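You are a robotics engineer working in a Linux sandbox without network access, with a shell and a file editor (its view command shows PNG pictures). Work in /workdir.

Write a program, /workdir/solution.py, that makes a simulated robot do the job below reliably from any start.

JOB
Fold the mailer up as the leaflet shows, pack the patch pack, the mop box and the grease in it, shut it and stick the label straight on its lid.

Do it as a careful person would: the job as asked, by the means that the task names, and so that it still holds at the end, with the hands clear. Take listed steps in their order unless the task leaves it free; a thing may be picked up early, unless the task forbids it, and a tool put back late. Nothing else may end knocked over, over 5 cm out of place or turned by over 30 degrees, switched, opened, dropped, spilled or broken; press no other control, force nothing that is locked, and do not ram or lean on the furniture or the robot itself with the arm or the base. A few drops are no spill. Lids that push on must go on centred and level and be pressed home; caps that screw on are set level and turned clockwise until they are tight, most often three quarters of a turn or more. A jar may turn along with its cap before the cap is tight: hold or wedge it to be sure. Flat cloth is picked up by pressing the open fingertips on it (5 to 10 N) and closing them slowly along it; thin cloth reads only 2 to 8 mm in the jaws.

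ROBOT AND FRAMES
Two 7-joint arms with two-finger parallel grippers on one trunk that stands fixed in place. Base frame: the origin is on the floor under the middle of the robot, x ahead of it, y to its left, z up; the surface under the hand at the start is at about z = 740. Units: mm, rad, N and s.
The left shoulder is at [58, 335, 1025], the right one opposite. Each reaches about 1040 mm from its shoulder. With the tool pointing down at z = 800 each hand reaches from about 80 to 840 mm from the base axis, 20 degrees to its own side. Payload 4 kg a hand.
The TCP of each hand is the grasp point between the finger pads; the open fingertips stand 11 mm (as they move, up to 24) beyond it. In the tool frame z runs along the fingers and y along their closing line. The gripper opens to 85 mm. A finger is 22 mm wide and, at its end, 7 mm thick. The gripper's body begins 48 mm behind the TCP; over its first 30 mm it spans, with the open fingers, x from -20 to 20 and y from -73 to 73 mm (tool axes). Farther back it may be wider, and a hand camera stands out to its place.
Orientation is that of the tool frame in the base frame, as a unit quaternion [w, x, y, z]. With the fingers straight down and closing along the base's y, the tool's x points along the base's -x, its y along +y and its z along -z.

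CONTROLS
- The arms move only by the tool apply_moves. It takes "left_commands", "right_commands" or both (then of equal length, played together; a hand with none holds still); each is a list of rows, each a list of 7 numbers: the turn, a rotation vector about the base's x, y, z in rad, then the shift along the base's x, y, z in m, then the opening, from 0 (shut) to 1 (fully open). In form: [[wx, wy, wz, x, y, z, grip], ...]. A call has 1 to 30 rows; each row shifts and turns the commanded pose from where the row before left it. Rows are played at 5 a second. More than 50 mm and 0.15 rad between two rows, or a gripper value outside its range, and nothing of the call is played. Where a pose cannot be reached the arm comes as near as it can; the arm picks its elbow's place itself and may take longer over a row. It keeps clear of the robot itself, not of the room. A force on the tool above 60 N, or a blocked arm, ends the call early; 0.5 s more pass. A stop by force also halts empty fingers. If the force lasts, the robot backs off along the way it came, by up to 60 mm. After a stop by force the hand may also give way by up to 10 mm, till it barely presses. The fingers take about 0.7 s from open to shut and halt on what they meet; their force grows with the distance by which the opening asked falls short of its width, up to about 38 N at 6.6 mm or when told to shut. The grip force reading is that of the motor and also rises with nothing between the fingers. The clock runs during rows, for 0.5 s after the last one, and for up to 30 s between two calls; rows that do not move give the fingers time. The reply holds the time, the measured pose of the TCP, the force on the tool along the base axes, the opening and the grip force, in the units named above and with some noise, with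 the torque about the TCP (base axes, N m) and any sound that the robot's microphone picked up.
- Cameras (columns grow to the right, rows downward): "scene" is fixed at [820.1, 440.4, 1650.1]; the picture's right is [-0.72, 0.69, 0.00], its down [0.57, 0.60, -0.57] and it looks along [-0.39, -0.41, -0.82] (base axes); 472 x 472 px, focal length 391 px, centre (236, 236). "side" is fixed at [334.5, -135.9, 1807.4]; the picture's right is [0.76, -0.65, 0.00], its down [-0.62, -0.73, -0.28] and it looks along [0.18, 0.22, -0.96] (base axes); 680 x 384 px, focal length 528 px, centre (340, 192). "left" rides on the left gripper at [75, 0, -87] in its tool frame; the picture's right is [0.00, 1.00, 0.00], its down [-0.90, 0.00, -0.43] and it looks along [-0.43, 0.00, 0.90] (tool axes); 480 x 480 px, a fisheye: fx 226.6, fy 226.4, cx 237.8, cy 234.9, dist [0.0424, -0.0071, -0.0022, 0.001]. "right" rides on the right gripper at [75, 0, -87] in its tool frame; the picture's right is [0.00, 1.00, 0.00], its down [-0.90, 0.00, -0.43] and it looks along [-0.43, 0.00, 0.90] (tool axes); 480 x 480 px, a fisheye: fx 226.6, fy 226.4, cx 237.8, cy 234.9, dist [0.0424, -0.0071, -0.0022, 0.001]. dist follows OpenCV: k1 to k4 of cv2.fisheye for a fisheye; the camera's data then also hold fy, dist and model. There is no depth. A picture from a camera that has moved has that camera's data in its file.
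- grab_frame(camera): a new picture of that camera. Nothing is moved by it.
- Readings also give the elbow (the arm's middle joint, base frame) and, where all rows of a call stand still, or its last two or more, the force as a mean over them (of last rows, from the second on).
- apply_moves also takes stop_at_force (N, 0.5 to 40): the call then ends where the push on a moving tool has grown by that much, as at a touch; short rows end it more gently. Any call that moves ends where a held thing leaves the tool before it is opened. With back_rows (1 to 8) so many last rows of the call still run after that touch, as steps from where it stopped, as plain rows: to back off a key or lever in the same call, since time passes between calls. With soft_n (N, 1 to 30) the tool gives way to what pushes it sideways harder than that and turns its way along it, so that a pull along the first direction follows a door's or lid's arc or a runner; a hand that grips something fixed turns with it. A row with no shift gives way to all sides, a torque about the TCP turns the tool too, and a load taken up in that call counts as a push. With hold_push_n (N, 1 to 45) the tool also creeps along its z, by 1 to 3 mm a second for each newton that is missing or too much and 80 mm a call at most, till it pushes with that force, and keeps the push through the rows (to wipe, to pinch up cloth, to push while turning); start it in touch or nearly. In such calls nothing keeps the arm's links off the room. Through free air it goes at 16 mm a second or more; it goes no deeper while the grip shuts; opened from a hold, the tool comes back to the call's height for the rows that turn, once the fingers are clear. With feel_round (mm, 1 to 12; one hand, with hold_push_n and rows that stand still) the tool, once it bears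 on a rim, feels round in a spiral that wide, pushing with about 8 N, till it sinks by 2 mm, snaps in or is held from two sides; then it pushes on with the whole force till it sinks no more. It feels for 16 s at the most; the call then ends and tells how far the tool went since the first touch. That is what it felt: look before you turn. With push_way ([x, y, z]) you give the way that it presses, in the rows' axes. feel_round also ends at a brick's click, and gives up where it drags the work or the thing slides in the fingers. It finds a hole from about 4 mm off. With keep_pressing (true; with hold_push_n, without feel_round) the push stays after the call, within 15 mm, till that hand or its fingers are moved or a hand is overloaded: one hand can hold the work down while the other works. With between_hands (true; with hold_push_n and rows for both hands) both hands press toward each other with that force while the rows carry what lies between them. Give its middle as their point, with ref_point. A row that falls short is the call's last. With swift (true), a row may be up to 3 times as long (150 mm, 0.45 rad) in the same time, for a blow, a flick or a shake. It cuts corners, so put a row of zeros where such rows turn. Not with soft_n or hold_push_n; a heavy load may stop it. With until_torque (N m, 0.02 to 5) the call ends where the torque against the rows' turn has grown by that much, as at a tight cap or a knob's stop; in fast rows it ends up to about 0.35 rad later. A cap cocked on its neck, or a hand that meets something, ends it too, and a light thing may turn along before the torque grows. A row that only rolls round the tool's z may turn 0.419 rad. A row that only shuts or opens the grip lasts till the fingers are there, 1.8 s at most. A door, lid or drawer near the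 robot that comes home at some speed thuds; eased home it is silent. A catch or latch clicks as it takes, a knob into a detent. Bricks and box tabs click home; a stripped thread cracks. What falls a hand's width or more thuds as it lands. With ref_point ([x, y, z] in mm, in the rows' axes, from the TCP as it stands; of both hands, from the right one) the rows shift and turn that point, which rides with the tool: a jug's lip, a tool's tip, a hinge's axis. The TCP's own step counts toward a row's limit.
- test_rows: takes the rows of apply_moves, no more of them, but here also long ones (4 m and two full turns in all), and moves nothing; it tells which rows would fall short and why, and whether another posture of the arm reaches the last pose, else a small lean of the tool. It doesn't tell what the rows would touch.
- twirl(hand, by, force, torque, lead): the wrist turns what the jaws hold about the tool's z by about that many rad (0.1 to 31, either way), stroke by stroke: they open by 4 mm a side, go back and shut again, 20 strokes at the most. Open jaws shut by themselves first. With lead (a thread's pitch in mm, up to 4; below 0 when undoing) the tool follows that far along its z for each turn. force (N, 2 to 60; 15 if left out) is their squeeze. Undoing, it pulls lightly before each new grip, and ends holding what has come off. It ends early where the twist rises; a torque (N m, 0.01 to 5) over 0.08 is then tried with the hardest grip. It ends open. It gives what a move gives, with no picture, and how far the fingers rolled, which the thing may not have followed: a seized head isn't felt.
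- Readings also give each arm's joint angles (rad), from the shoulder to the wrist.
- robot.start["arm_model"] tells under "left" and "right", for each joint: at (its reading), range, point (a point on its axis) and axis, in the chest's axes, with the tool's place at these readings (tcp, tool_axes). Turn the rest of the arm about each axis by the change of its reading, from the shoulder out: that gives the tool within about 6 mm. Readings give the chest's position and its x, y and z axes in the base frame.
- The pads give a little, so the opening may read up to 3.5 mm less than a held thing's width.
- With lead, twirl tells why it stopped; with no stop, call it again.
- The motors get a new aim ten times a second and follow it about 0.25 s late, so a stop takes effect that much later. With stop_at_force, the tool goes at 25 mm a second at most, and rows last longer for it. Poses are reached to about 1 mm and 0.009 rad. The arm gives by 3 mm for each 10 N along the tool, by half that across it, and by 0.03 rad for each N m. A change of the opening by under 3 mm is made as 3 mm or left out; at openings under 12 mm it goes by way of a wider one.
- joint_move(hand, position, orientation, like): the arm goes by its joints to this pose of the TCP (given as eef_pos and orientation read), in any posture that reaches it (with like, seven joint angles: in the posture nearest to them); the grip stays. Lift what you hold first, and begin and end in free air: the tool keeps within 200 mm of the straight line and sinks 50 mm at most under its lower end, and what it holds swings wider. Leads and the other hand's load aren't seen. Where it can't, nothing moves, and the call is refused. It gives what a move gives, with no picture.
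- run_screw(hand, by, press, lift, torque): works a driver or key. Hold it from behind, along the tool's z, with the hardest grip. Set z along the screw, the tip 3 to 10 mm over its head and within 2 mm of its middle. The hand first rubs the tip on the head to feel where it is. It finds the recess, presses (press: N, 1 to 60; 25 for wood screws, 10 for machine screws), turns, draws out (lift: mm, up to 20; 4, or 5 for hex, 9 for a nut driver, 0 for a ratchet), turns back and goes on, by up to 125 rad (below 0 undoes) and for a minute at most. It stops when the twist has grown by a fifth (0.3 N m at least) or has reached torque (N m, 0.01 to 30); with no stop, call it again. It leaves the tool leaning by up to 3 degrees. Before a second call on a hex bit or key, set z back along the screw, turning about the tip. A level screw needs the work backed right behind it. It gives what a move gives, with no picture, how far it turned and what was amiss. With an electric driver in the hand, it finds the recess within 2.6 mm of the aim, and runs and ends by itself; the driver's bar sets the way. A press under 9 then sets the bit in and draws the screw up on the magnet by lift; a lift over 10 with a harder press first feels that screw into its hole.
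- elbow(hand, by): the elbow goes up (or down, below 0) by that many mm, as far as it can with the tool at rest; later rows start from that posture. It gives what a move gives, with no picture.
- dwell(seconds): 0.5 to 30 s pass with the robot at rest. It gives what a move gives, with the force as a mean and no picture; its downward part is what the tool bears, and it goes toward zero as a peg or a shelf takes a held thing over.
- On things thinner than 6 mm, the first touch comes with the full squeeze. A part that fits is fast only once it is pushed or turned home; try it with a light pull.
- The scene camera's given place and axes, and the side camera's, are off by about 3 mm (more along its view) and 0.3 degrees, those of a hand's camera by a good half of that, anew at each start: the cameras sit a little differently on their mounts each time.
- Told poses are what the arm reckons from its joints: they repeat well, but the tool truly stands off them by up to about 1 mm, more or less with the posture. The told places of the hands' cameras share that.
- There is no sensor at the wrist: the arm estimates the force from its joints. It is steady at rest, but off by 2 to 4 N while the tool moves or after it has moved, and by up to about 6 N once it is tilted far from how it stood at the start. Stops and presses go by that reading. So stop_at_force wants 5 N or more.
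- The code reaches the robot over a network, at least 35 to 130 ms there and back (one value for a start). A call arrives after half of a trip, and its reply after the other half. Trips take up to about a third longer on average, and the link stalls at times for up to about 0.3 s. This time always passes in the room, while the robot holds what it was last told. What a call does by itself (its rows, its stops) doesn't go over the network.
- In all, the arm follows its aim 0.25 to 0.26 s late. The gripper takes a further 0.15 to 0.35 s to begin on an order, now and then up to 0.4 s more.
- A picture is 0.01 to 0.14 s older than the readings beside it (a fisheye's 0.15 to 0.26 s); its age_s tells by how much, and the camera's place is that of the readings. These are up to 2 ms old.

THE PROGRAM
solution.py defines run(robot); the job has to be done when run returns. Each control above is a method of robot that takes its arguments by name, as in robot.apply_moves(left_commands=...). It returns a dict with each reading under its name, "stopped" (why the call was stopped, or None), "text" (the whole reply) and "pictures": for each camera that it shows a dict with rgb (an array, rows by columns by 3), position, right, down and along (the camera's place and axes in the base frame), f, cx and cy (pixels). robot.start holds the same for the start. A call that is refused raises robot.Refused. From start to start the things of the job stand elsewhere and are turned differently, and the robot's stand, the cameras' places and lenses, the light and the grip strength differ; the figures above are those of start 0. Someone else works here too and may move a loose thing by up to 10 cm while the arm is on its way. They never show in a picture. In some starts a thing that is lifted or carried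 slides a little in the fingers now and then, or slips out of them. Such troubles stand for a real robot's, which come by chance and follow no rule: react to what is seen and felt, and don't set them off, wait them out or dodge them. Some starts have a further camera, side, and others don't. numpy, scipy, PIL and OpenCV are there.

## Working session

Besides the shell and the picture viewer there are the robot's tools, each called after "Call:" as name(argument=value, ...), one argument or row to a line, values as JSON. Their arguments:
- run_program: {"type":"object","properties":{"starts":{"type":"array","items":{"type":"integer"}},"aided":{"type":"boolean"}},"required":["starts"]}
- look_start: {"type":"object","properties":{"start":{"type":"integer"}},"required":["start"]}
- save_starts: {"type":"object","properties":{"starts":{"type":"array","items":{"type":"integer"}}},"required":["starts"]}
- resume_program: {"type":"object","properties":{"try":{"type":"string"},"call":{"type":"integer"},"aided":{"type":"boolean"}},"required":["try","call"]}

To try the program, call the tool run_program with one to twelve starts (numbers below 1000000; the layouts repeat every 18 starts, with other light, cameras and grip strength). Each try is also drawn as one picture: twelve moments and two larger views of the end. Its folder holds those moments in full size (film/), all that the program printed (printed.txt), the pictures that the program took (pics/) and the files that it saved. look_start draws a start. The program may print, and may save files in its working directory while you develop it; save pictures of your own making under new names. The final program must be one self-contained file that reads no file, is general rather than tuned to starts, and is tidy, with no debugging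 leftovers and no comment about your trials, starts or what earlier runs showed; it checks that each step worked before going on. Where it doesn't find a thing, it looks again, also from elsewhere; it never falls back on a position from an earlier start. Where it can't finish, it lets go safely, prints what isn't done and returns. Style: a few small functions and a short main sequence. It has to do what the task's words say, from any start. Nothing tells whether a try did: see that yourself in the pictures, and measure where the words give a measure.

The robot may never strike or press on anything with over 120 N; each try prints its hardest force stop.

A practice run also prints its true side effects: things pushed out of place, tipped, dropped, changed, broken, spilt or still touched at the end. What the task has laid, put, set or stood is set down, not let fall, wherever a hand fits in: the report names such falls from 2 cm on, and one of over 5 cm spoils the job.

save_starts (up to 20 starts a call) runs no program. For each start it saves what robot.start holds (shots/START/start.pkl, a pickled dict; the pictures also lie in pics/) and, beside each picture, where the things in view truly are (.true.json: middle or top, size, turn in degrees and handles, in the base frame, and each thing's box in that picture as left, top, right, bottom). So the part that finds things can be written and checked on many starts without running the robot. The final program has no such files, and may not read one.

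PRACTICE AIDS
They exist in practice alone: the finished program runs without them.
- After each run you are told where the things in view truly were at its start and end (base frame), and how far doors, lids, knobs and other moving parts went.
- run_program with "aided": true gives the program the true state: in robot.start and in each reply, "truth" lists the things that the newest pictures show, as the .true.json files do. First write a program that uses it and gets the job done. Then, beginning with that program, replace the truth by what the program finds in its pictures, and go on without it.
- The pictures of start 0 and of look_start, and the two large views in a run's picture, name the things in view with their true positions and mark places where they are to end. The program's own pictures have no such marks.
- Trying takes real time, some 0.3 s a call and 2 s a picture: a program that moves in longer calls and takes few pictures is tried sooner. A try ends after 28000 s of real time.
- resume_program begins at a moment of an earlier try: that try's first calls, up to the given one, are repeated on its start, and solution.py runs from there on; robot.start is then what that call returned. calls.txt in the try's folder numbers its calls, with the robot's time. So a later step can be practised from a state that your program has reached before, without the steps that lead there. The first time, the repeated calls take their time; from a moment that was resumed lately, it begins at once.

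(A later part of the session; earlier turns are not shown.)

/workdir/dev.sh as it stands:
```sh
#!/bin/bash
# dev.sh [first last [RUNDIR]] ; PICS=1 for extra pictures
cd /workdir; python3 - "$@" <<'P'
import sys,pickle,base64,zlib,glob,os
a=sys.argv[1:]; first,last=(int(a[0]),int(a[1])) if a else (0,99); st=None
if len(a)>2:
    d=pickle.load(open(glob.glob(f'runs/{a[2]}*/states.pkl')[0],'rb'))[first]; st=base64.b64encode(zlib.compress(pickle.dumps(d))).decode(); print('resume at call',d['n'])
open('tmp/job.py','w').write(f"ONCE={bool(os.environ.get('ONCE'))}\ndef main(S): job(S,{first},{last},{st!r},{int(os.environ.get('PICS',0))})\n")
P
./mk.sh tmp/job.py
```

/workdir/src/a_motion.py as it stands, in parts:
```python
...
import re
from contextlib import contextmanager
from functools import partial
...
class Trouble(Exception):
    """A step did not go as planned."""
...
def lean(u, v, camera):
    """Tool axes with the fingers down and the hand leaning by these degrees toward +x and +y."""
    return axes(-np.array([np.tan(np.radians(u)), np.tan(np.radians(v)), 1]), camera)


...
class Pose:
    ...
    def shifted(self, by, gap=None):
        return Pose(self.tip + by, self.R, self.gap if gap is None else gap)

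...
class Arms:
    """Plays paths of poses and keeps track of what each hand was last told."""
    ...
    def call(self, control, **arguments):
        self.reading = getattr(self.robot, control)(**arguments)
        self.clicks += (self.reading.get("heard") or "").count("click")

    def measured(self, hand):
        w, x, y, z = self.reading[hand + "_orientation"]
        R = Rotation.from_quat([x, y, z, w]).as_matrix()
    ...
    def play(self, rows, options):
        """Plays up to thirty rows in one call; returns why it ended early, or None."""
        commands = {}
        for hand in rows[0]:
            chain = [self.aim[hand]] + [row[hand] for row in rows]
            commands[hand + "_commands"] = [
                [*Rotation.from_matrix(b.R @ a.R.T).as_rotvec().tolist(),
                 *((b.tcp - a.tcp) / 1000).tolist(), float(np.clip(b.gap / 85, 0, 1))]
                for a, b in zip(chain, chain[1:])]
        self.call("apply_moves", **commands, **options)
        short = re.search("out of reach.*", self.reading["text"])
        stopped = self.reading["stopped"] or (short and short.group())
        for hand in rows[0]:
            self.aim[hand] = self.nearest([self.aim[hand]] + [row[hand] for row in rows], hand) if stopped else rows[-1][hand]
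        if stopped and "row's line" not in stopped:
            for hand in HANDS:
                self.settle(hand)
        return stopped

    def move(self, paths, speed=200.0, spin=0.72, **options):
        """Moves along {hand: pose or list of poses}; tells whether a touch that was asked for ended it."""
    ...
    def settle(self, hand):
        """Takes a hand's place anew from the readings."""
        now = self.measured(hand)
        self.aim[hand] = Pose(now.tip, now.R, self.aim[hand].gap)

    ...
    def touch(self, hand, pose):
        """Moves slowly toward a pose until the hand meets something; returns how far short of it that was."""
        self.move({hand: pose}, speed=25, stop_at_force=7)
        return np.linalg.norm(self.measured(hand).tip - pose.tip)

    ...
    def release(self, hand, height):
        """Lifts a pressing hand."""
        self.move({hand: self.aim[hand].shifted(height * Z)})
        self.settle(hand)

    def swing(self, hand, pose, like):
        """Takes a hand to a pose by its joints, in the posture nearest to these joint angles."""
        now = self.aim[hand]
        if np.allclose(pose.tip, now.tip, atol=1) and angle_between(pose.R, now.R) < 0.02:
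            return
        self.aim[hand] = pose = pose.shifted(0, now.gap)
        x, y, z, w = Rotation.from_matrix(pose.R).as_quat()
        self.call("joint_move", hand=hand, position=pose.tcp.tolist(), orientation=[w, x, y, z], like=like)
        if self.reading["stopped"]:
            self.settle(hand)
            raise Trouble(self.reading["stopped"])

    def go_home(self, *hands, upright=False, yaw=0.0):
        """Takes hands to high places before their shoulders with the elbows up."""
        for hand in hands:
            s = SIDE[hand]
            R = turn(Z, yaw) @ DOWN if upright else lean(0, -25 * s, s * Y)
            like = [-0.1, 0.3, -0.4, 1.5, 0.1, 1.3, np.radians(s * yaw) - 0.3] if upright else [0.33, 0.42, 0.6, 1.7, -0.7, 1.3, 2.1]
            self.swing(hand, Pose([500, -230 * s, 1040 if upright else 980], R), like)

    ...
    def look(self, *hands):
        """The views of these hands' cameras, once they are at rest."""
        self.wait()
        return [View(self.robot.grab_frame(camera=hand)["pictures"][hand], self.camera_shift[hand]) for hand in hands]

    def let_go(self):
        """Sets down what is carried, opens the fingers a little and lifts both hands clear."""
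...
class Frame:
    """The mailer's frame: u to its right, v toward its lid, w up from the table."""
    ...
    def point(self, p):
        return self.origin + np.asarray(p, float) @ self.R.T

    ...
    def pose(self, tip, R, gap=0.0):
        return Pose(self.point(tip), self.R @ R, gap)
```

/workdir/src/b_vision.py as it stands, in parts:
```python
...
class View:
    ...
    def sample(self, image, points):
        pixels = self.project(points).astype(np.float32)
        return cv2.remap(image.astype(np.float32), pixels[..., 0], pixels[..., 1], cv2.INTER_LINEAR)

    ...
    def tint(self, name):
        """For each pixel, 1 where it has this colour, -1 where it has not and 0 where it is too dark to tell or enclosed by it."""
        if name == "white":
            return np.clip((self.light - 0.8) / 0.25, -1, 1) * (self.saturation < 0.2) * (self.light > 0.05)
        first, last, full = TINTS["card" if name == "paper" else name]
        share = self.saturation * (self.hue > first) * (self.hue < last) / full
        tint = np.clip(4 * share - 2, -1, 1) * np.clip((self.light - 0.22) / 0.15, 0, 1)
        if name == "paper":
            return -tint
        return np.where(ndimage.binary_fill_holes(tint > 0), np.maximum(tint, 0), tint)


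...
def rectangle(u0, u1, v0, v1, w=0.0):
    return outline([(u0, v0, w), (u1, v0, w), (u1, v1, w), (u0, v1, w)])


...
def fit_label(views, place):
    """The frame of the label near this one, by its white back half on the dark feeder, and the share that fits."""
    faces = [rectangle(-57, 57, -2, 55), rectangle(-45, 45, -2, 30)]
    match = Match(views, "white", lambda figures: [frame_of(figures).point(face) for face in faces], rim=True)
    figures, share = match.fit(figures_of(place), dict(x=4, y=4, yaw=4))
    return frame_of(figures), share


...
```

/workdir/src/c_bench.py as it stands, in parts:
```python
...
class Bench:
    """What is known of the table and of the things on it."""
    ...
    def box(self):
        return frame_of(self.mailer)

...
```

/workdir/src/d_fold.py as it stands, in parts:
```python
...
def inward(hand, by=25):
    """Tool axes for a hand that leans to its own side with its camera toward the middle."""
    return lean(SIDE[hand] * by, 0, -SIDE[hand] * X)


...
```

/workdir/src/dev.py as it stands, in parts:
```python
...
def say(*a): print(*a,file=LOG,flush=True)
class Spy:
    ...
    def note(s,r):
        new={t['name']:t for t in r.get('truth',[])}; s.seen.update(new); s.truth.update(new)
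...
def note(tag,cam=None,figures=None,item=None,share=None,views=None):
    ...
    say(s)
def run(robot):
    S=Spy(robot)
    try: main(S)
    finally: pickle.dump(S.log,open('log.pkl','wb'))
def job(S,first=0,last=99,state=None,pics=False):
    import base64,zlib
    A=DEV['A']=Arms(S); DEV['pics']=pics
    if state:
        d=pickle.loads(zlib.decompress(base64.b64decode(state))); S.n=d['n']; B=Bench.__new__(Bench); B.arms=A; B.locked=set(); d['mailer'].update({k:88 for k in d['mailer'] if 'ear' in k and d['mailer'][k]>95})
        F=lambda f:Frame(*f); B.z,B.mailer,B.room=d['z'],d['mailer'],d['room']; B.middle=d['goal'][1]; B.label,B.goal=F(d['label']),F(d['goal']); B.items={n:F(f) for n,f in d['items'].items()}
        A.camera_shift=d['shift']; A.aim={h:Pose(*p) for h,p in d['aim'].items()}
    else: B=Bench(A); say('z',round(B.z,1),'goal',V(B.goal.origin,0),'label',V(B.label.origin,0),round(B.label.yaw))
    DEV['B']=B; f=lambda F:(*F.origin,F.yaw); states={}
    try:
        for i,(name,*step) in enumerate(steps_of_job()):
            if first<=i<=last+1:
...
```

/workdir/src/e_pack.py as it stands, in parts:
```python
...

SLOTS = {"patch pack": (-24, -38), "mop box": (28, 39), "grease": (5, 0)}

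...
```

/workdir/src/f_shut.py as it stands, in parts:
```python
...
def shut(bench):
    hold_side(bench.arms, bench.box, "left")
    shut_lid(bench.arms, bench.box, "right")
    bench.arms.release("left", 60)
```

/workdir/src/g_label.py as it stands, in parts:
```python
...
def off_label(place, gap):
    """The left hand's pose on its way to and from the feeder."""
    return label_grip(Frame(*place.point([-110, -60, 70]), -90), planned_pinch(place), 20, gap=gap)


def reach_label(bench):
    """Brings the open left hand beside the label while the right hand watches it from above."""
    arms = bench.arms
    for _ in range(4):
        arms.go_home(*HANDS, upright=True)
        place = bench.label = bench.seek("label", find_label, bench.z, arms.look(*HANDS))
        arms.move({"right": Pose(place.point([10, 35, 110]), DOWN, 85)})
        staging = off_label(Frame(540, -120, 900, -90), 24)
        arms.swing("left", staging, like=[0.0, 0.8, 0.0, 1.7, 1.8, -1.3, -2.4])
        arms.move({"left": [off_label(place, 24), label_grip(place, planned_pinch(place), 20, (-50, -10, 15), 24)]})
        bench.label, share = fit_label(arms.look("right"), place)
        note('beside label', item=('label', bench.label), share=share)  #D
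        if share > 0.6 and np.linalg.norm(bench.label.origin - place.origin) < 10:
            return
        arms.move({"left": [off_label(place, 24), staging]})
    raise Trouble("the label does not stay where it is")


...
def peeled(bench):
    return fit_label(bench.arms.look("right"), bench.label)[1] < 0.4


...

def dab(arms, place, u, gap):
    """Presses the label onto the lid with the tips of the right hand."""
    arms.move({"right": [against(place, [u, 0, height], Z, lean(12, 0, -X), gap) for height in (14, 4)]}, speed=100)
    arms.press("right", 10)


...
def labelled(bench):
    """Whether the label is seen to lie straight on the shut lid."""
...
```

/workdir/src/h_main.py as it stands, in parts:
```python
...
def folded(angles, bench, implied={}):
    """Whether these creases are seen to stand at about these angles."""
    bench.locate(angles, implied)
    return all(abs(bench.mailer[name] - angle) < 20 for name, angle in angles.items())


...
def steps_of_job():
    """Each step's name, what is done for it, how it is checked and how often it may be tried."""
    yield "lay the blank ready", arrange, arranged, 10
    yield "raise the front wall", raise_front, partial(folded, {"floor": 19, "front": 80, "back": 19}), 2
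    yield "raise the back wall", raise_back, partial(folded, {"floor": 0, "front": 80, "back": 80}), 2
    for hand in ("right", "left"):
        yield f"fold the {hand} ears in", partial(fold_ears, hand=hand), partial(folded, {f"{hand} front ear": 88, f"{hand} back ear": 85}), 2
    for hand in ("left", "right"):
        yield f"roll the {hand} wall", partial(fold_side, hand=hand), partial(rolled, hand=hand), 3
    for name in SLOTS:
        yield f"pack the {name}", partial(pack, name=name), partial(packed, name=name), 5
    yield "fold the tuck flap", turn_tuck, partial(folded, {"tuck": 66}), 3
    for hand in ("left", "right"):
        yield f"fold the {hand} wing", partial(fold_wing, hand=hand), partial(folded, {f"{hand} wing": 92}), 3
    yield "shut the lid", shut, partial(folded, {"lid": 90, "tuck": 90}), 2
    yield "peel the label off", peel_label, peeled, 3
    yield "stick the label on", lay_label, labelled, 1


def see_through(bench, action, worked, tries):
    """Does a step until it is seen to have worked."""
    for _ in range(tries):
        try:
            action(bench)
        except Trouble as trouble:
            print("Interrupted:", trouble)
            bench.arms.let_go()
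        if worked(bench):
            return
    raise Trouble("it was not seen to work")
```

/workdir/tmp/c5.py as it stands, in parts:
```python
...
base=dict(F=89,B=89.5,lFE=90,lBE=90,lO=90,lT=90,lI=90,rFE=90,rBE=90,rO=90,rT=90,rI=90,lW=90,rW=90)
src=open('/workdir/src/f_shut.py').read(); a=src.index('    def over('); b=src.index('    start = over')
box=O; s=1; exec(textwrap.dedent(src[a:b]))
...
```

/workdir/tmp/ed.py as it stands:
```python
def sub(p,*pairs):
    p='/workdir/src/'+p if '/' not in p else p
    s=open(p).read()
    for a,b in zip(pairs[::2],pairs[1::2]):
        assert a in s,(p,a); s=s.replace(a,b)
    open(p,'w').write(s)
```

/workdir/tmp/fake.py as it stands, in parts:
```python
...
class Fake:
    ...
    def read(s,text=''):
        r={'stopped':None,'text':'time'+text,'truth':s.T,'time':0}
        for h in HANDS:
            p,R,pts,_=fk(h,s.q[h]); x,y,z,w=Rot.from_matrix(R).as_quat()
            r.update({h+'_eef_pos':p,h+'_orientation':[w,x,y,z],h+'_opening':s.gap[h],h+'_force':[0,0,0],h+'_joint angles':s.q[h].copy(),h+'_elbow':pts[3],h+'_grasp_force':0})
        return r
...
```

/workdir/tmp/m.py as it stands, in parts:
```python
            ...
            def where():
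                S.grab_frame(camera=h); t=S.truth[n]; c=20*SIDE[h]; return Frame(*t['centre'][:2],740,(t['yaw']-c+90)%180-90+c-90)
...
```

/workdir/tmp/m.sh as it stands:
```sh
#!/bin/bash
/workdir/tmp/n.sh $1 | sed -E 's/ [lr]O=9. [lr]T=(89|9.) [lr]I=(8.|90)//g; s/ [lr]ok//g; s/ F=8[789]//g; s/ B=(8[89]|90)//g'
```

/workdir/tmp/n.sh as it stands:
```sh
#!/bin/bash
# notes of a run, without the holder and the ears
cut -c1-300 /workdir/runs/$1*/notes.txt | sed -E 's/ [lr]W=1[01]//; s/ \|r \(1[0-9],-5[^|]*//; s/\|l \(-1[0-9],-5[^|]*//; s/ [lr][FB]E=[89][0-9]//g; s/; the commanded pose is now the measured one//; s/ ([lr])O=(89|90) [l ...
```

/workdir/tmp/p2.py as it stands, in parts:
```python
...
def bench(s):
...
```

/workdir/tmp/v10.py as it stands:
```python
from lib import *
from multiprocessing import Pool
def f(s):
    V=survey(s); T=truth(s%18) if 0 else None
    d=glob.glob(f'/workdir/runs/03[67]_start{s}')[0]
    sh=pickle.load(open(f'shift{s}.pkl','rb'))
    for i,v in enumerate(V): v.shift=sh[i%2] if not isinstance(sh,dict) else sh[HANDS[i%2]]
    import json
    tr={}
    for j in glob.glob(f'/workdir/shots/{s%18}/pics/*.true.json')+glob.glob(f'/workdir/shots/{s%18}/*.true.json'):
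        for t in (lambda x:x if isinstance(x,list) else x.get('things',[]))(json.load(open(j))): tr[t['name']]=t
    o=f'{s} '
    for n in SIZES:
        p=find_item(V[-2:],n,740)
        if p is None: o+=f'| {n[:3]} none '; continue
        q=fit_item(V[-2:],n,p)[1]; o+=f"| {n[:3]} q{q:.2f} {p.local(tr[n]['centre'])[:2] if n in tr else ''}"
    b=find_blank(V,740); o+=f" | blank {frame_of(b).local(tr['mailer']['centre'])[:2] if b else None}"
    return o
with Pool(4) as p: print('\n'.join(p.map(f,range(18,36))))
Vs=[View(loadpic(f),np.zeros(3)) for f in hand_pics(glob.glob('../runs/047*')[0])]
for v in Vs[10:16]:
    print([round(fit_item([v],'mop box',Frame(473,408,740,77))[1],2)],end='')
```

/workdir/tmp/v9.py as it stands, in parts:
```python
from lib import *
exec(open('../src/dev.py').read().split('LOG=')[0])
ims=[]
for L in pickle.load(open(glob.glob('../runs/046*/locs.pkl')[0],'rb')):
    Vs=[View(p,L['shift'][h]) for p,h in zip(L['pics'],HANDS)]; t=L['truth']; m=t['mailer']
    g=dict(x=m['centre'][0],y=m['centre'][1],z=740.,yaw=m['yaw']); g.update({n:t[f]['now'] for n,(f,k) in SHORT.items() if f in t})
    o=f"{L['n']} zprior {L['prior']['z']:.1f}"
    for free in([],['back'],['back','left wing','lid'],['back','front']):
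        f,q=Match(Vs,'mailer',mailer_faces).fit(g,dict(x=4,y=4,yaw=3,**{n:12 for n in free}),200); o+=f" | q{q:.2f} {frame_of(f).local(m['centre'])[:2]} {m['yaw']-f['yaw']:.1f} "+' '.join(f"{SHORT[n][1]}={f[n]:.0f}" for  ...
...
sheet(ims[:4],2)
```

View /workdir/tmp/a.png

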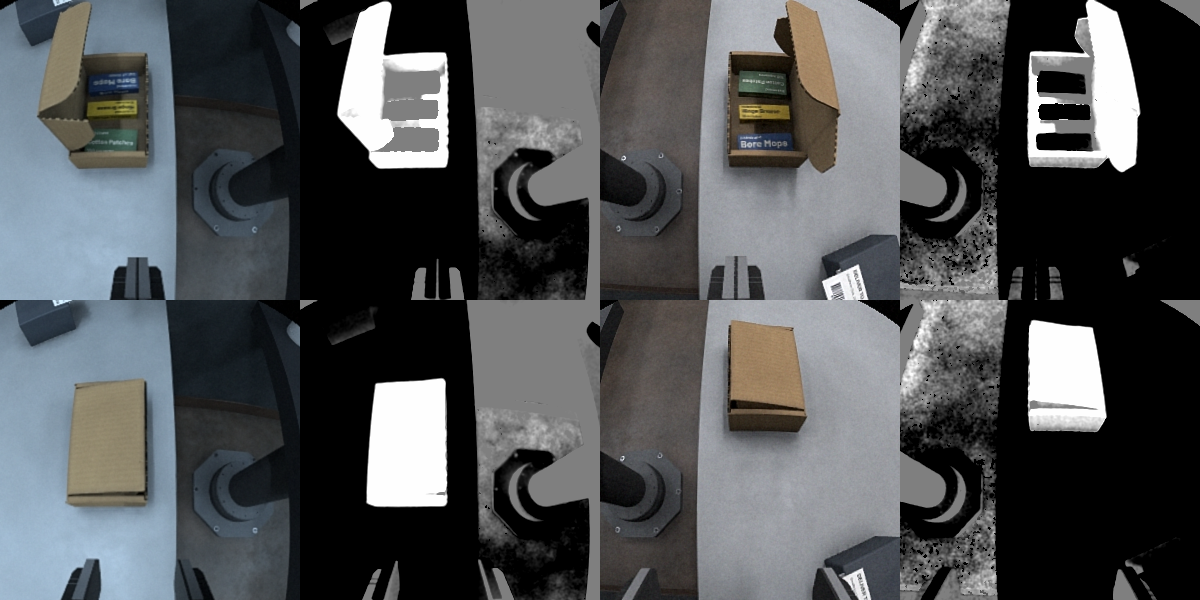

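```bash
cd /workdir && python3 - <<'P'
import sys; sys.path.insert(0,'tmp')
from ed import sub
sub('src/b_vision.py',
"""        return np.where(ndimage.binary_fill_holes(tint > 0), np.maximum(tint, 0), tint)
""","""        enclosed = ndimage.binary_erosion(ndimage.binary_fill_holes(ndimage.binary_dilation(tint > 0, iterations=3)), iterations=5)
        return np.where(enclosed, np.maximum(tint, 0), tint)
""")
sub('src/e_pack.py','"patch pack": (-24, -38), "mop box": (28, 39)','"patch pack": (-24, -28), "mop box": (28, 28)')
sub('src/f_shut.py','''    bench.arms.release("left", 60)
''','''    bench.arms.release("left", 60)


def is_shut(bench):
    """Whether the lid is seen to be down and felt to be level with the walls."""
    if not folded({"lid": 90, "tuck": 90}, bench):
        return False
    above, near, under = (bench.box.pose([40, -38, height], inward("right", 12)) for height in (170, 95, 50))
    bench.arms.move({"right": [above, near]})
    proud = bench.arms.touch("right", under)
    note(f'lid felt {proud:.1f}')  #D
    bench.arms.move({"right": above})
    return proud < 16
''')
sub('src/h_main.py','shut, partial(folded, {"lid": 90, "tuck": 90}), 2','shut, is_shut, 2')
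sub('src/g_label.py',
'''def reach_label(bench):''','''def turn_wrist(arms, over):
    """Turns the left wrist over for the work with the label, or back from there."""
    staging = off_label(Frame(540, -120, 900, -90), 24)
    if over:
        arms.swing("left", staging, like=[0.0, 0.8, 0.0, 1.7, 1.8, -1.3, -2.4])
    else:
        arms.move({"left": staging})
        arms.go_home("right", "left", upright=True)


def reach_label(bench):''',
'''        staging = off_label(Frame(540, -120, 900, -90), 24)
        arms.swing("left", staging, like=[0.0, 0.8, 0.0, 1.7, 1.8, -1.3, -2.4])
        arms.move({"left": [off_label(place, 24), label''','''        turn_wrist(arms, True)
        arms.move({"left": [off_label(place, 24), label''',
'''        arms.move({"left": [off_label(place, 24), staging]})
''','''        arms.move({"left": off_label(place, 24)})
        turn_wrist(arms, False)
''',
'''    return fit_label(bench.arms.look("right"), bench.label)[1] < 0.4
''','''    """Whether the feeder is seen to be empty."""
    view, = bench.arms.look("right")
    if view.sample(view.tint("white"), bench.label.point(rectangle(-35, 35, 10, 24))[None]).mean() < -0.5:
        return True
    turn_wrist(bench.arms, False)
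    return False
''',
'''        dab(arms, place, u, gap)
        arms.release("right", 14)
''','''        dab(arms, place, u, gap)
        arms.release("right", 14)
    arms.move({"right": place.pose([200, 0, 130], lean(12, 0, Y))})
    turn_wrist(arms, False)
''')
P
cd tmp; python3 v10.py | awk '{print}' | sed -n '1p;5p;12p;18p'; python3 v9.py | cut -c1-90; cd ..; PICS=1 ./dev.sh 7 99 047
```

```text
18 | pat q0.94 [-1.8 -0.2]| mop q0.96 [ 1.1 -1.5]| gre q0.96 [-0.  -0.2] | blank [0.8 0.8]
22 | pat q0.95 [-0.2  1.3]| mop q0.83 [2.1 0.9]| gre q0.95 [-0.3 -0.8] | blank [-0.2  0.1]
29 | pat q0.91 [-2.4  1.6]| mop q0.81 [-2.  -1.2]| gre q0.97 [ 0.7 -1.2] | blank [0.2 2.3]
35 | pat q0.86 [1.3 0.8]| mop q0.83 [1.3 0.8]| gre q0.95 [-0.3  1.2] | blank [-1.   1.1]
resume at call 208Traceback (most recent call last):
  File "/workdir/tmp/v9.py", line 9, in <module>
    f,q=Match(Vs,'mailer',mailer_faces).fit(g,dict(x=4,y=4,yaw=3,**{n:12 for n in free}),200); o+=f" | q{q:.2f} {frame_of(f).local(m['centre'])[:2]} {m['yaw']-f['yaw']:.1f} "+' '.join(f"{SHORT[n][1]}={f[n]:.0f}" for n in free)
        ~~~~~^^^^^^^^^^^^^^^^^^^^^^^^^^
  File "<string>", line 317, in __init__
  File "<string>", line 286, in tint
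KeyError: 'mailer'
```

Call:
resume_program(
  try="047_start29",
  call=208,
  aided=true,
)

```text
start 29: the program ran to its end; ended at 928 s after 260 calls; force stops 0; side effects: none; picture: runs/050_start29/film.png
truly, at the start (base frame, mm): mailer middle [521.0, 54.0, 741.0], turned -86.0 degrees; patch pack middle [576.0, 365.0, 749.0], turned -75.0 degrees; mailer inside top [525.0, 55.0, 743.0], turned -86.0 degrees; mop box middle [473.0, 408.0, 748.0], turned 77.0 degrees; grease middle [593.0, -319.0, 750.0], turned -99.0 degrees; label middle [660.0, -305.0, 816.0], turned -69.0 degrees; mailer right inner wall middle [533.0, -137.0, 741.0], turned to 0.0 degrees (shut 90.0, open 0.0); mailer right wall top middle [531.0, -105.0, 741.0], turned to 0.0 degrees (shut 90.0, open 0.0); mailer right outer wall middle [529.0, -73.0, 741.0], turned to -0.0 degrees (shut 90.0, open 0.0); mailer right front ear middle [445.0, -71.0, 741.0], turned to -0.0 degrees (shut 90.0, open 0.0); label feeder middle [709.0, -286.0, 777.0], turned -69.0 degrees; mailer right back ear middle [613.0, -60.0, 741.0], turned to 0.0 degrees (shut 90.0, open 0.0); mailer left front ear middle [429.0, 168.0, 741.0], turned to -0.0 degrees (shut 90.0, open 0.0); mailer left outer wall middle [513.0, 182.0, 741.0], turned to -0.0 degrees (shut 90.0, open 0.0); mailer left wall top middle [511.0, 214.0, 741.0], turned to 0.0 degrees (shut 90.0, open 0.0); mailer left inner wall middle [509.0, 246.0, 741.0], turned to 0.0 degrees (shut 90.0, open 0.0)
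truly, at the end (base frame, mm): mailer middle [550.0, 64.0, 741.0], turned -92.0 degrees; patch pack middle [547.0, 115.0, 752.0], turned 178.0 degrees; mailer inside top [554.0, 64.0, 743.0], turned -92.0 degrees; mop box middle [549.0, 6.0, 751.0], turned 2.0 degrees; label middle [550.0, 37.0, 799.0], turned -93.0 degrees; mailer left wall top middle [553.0, 159.0, 800.0], turned to 88.6 degrees (shut 90.0, open 0.0); mailer left front ear middle [521.0, 160.0, 769.0], turned to 89.5 degrees (shut 90.0, open 0.0); mailer left lid wing middle [553.0, 151.0, 776.0], turned to 89.2 degrees (shut 90.0, open 0.0); mailer left outer wall middle [553.0, 162.0, 771.0], turned to 89.5 degrees (shut 90.0, open 0.0); mailer left inner wall middle [553.0, 155.0, 771.0], turned to 90.7 degrees (shut 90.0, open 0.0); mailer left back ear middle [584.0, 158.0, 769.0], turned to 89.5 degrees (shut 90.0, open 0.0); mailer lid middle [551.0, 64.0, 797.0], turned to 91.4 degrees (shut 90.0, open 0.0); mailer front wall middle [493.0, 65.0, 770.0], turned to 89.3 degrees (shut 90.0, open 0.0); mailer tuck flap middle [496.0, 65.0, 769.0], turned to 88.1 degrees (shut 90.0, open 0.0); mailer right wall top middle [547.0, -31.0, 799.0], turned to 92.2 degrees (shut 90.0, open 0.0); mailer back wall middle [606.0, 62.0, 771.0], turned to 91.0 degrees (shut 90.0, open 0.0)
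truly, parts that move: mailer right inner wall turns from 90 (shut) to 0 (open) degrees: 0 at the start, 0 to 99.5 on the way, 87.1 at the end; mailer right wall top turns from 90 (shut) to 0 (open) degrees: 0 at the start, 0 to 98.8 on the way, 92.2 at the end; mailer right outer wall turns from 90 (shut) to 0 (open) degrees: -0 at the start, -0 to 90.4 on the way, 89.5 at the end; mailer right front ear turns from 90 (shut) to 0 (open) degrees: -0 at the start, -0 to 90.1 on the way, 89.5 at the end; mailer right back ear turns from 90 (shut) to 0 (open) degrees: 0 at the start, 0 to 90 on the way, 89.5 at the end; mailer left front ear turns from 90 (shut) to 0 (open) degrees: -0 at the start, -0 to 90 on the way, 89.5 at the end; mailer left outer wall turns from 90 (shut) to 0 (open) degrees: -0 at the start, -0 to 90.4 on the way, 89.5 at the end; mailer left wall top turns from 90 (shut) to 0 (open) degrees: 0 at the start, 0 to 89.9 on the way, 88.6 at the end
ALL DONE
```

```bash
cd /workdir && tmp/m.sh 050 | grep -v -e "over [12]" -e "flap " -e "tuck [gor]" -e "narrowed" -e "lid [57]2" | sed -E 's/ \|l \(-10[0-9],[0-9],5[^|]*//'
```

```text
=== 7 pack the patch pack from call 208 t=443
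[226] set down: patch pack (553,90) -179 true(0.6,-0.5,8.3) -0 t0 |l (-24,-7,6) d(-0,0,-0) f(-2,0,0) g55.9
[236] locate: q0.94 (551,66) -88.7 || M(-0.3,2.8,0.1) -1 t0 |
[239] packed: patch pack (553,117) -3 true(-0.3,0.1,11.1) 3 t0
=== 8 pack the mop box from call 239 t=493
[257] set down: mop box (555,38) -179 true(1.9,-1.3,7.3) -0 t0 |l (27,-7,6) d(-1,-0,0) f(-1,0,1) g46.5
[267] locate: q0.94 (552,65) -88.7 || M(-0.8,2.4,0.1) -1 t0 |
[270] packed: mop box (556,9) 3 true(-0.6,3.3,10.1) -0 t0
=== 9 pack the grease from call 270 t=538
[297] set down: grease (555,60) 181 true(0.7,0.2,9.3) -0 t0 |r (5,-7,6) d(0,0,0) f(1,-1,-1) g34.7
[303] locate: q0.95 (553,66) -88.6 || M(-0.5,1.1,0.1) -1 t0 |
[306] packed: grease (554,60) 1 true(-0.2,-0.4,12.1) 0 t0
[328] locate: q0.97 (548,1) -90.2 tuck=62 || M(-1.0,-3.0,0.1) 0 t0 | tuck=67 lW=-2 rO=90 rT=93
=== 11 fold the left wing from call 328 t=642
[348] locate: q0.97 (547,-0) -90.0 tuck=62 lW=92 || M(0.5,-1.6,0.1) 0 t0 | tuck=67 lW=89 rO=90 rT=93
=== 12 fold the right wing from call 348 t=679
[368] locate: q0.96 (551,63) -91.1 tuck=62 lW=92 rW=97 || M(-1.0,-1.3,0.1) 0 t0 | tuck=67 lW=89 rW=92
=== 13 shut the lid from call 368 t=715
[379] opened: M(-0.0,-1.3,0.1) -1 t0 | lid=70 tuck=103 lW=89 rT=92 rW=92|r (51,-48,83) d(1,1,2) f(1,4,0) g85.1
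[381] lid 88: M(-0.0,-1.3,0.1) -1 t0 | tuck=93 lW=89 rT=92 rW=92|r (50,-52,71) d(0,0,2) f(3,-0,2) g85.1
[383] lid pressed: M(-0.0,-1.3,0.1) -1 t0 | lW=89 rT=92 rW=92|r (49,-45,60) d(-1,7,-9) f(1,3,18) g86.0
[385] lid free: M(-0.0,-1.3,0.1) -1 t0 | lid=91 lW=89 rT=92 rW=92|r (49,-52,107) d(0,0,0) f(1,0,-3) g85.1
   [386] stopped in row 2 (left hand): the held thing left the tool
[392] locate: q0.97 (551,62) -91.5 B=94 lid=90 tuck=90 lW=92 rW=97 || M(-0.7,-1.1,0.1) -0 t0 | lid=91 tuck=88 lW=89 rT=92
   [394] stopped in row 9 (right hand): touch
[394] lid felt 8.3:  |r (40,-38,58) d(-0,-0,-0) f(1,0,0) g0.0
=== 14 peel the label off from call 395 t=781
[405] beside label: q0.99 label (658,-306) -70 true(-0.3,1.7,-0.5) 0 t0 |l (305,62,91) d(-0,0,1) f(-5,-1,-2) g23.9 |r (359,153,185) d(-0,0,-0) f(2,-1,-2) g85.1
[408] pinched: label (658,-306) -70 true(0.6,1.4,3.5) 0 t0 |l (350,89,79) d(-1,0,2) f(-4,0,1) g0.5 |r (359,153,186) d(-0,0,-0) f(2,-1,-3) g85.1
[410] peeled: label (658,-306) -70 true(-2.5,-32.7,20.5) 0 t28 |l (363,57,109) d(-0,0,-0) f(-3,2,-2) g0.5 |r (359,153,185) d(-0,0,-0) f(3,-1,-2) g85.1
=== 15 stick the label on from call 413 t=824
[418] in hand {'u': np.float64(-26.375), 'v': np.float64(-19.875), 'turn': np.float64(3.09375), 'sag': np.float64(5.5)}: q1.00 label (550,35) -92 true(12.3,-1.0,46.5) 2 t42 |l (21,-21,123) d(-0,-0,1) f(-4,-0,-2) g0.5 |r (136,-0,128) d(-1,-0,-1) f(1,-0,-2) g36.3
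[421] lowered: label (550,35) -92 true(2.3,-0.3,11.5) -2 t11 |l (2,-20,72) d(0,-0,-1) f(-4,1,-1) g0.5 |r (136,-0,128) d(-1,-0,-1) f(1,-1,-2) g36.3
[430] free: label (550,35) -92 true(-1.7,-0.4,-0.5) -2 t2 |l (-134,-20,208) d(0,-0,0) f(-4,-0,-2) g8.1 |r (56,0,67) d(0,0,0) f(0,-1,-2) g29.7
[463] locate: q0.96 (551,63) -91.5 B=94 lid=90 tuck=90 lW=92 rW=97 || M(-1.2,-1.0,0.1) -1 t0 | lid=91 tuck=88 lO=90 lT=89 lI=91 lW=89 rT=92
[467] labelled: q1.00 label (550,36) -92 true(-0.7,0.2,-0.5) -1 t2 |r (137,-0,128) d(-0,-0,-1) f(2,0,-0) g36.3
```

View /workdir/runs/050_start29/film.png

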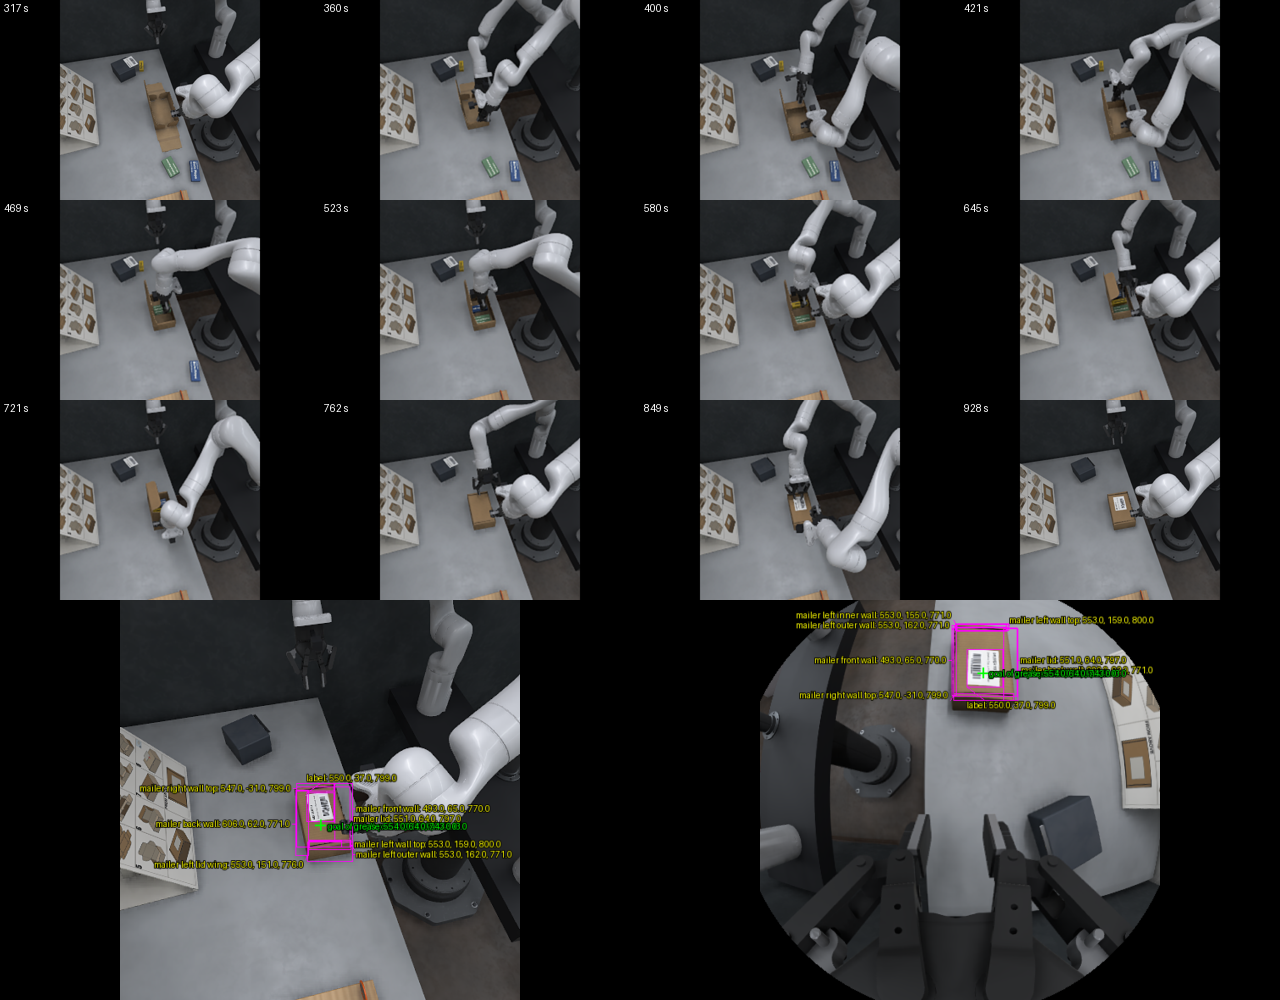

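```bash
cd /workdir && python3 - <<'P'
import sys; sys.path.insert(0,'tmp')
from ed import sub
sub('src/a_motion.py',
"from contextlib import contextmanager","from contextlib import contextmanager, suppress",
"""        self.reading = getattr(self.robot, control)(**arguments)
""","""        try:
            self.reading = getattr(self.robot, control)(**arguments)
        except self.robot.Refused as refusal:
            raise Trouble(str(refusal)) from refusal
""",
"""        self.aim[hand] = pose = pose.shifted(0, now.gap)
""","""        pose = pose.shifted(0, now.gap)
""",
"""            self.settle(hand)
            raise Trouble(self.reading["stopped"])
""","""            self.settle(hand)
            raise Trouble(self.reading["stopped"])
        self.aim[hand] = pose
""")
open('src/h_main.py','a').write('''

def run(robot):
    arms, steps = Arms(robot), list(steps_of_job())
    try:
        bench = Bench(arms)
        while steps:
            see_through(bench, *steps[0][1:])
            steps.pop(0)
        print("The mailer is folded, packed, shut and labelled.")
    except Trouble as trouble:
        print(f"Stopped: {trouble}. Not done: {', '.join(name for name, *_ in steps)}.")
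        with suppress(Trouble):
            arms.let_go()
''')
sub('src/h_main.py','''print("Interrupted:", trouble)
''','''print("Interrupted:", trouble)
            say("Interrupted:", trouble)  #D
''')
P
cat > tmp/s.py <<'P'
import sys,glob,re
for d in sorted(glob.glob(f'/workdir/runs/{sys.argv[1]}*')):
    L=open(d+'/notes.txt').read().split('\n'); out=[]; worst=[0,0]
    for i,l in enumerate(L):
        m=lambda p:re.search(p,l)
        if l.startswith('==='): step=int(l.split()[1]); out.append(f'|{step}')
        elif 'locate:' in l or 'arranged?' in l:
            q=m(r'q(\S+)'); e=m(r'M\((.*?),(.*?),.*?\) (\S+) t(\d+)')
            bad=(q and float(q[1])<.88) or (e and (abs(float(e[1]))>3.5 or abs(float(e[2]))>4.5 or abs(float(e[3]))>2))
            out.append(f"[{q[0] if q else ''} {e[0] if e else ''}]" if bad else '.')
        elif 'on top' in l:
            s='l' if step==5 else 'r'; t=m(s+r'T=(\d+)'); out.append(f"T{t[1] if t else '?'}")
        elif 'heard' in l: out.append('c'*l.count('click') if 'thud' not in l else l.strip())
        elif 'packed:' in l:
            t=m(r'true(\S+) (\S+) t(\d+)'); out.append(f"p{t[1]}{t[2]}" if t and (max(abs(float(x)) for x in t[1][1:-1].split(',')[:2])>5 or int(t[3])>3) else 'p')
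        elif 'set down' in l:
            t=m(r'true\((.*?),(.*?),.*?\) (\S+) t(\d+)'); out.append(f"sd({float(t[1]):.0f},{float(t[2]):.0f},{t[3]}{',t'+t[4] if int(t[4])>1 else ''})" if t else 'sd')
        elif 'lid felt' in l: out.append('felt'+m(r'felt (\S+):')[1])
        elif 'labelled' in l: out.append(l.split(': ',1)[1].split(' |')[0])
        elif 'over 110' in l: out.append('o')
        elif l.startswith(('Interr','FAILED')): out.append('!!'+l[:110])
        elif l.startswith('   [') and 'touch' not in l and not('left the tool' in l and step in(13,)): out.append('<'+l.strip()[:100]+'>')
    print(d.split('/')[-1],' '.join(out).replace(' .','.'))
P
python3 tmp/s.py 050; ./dev.sh
```

```text
050_start29 |7 o sd(1,-0,-0). p |8 o sd(2,-1,-0). p |9 o o sd(1,0,-0). p |10. |11. |12. |13. felt8.3 |14 |15. q1.00 label (550,36) -92 true(-0.7,0.2,-0.5) -1 t2
```

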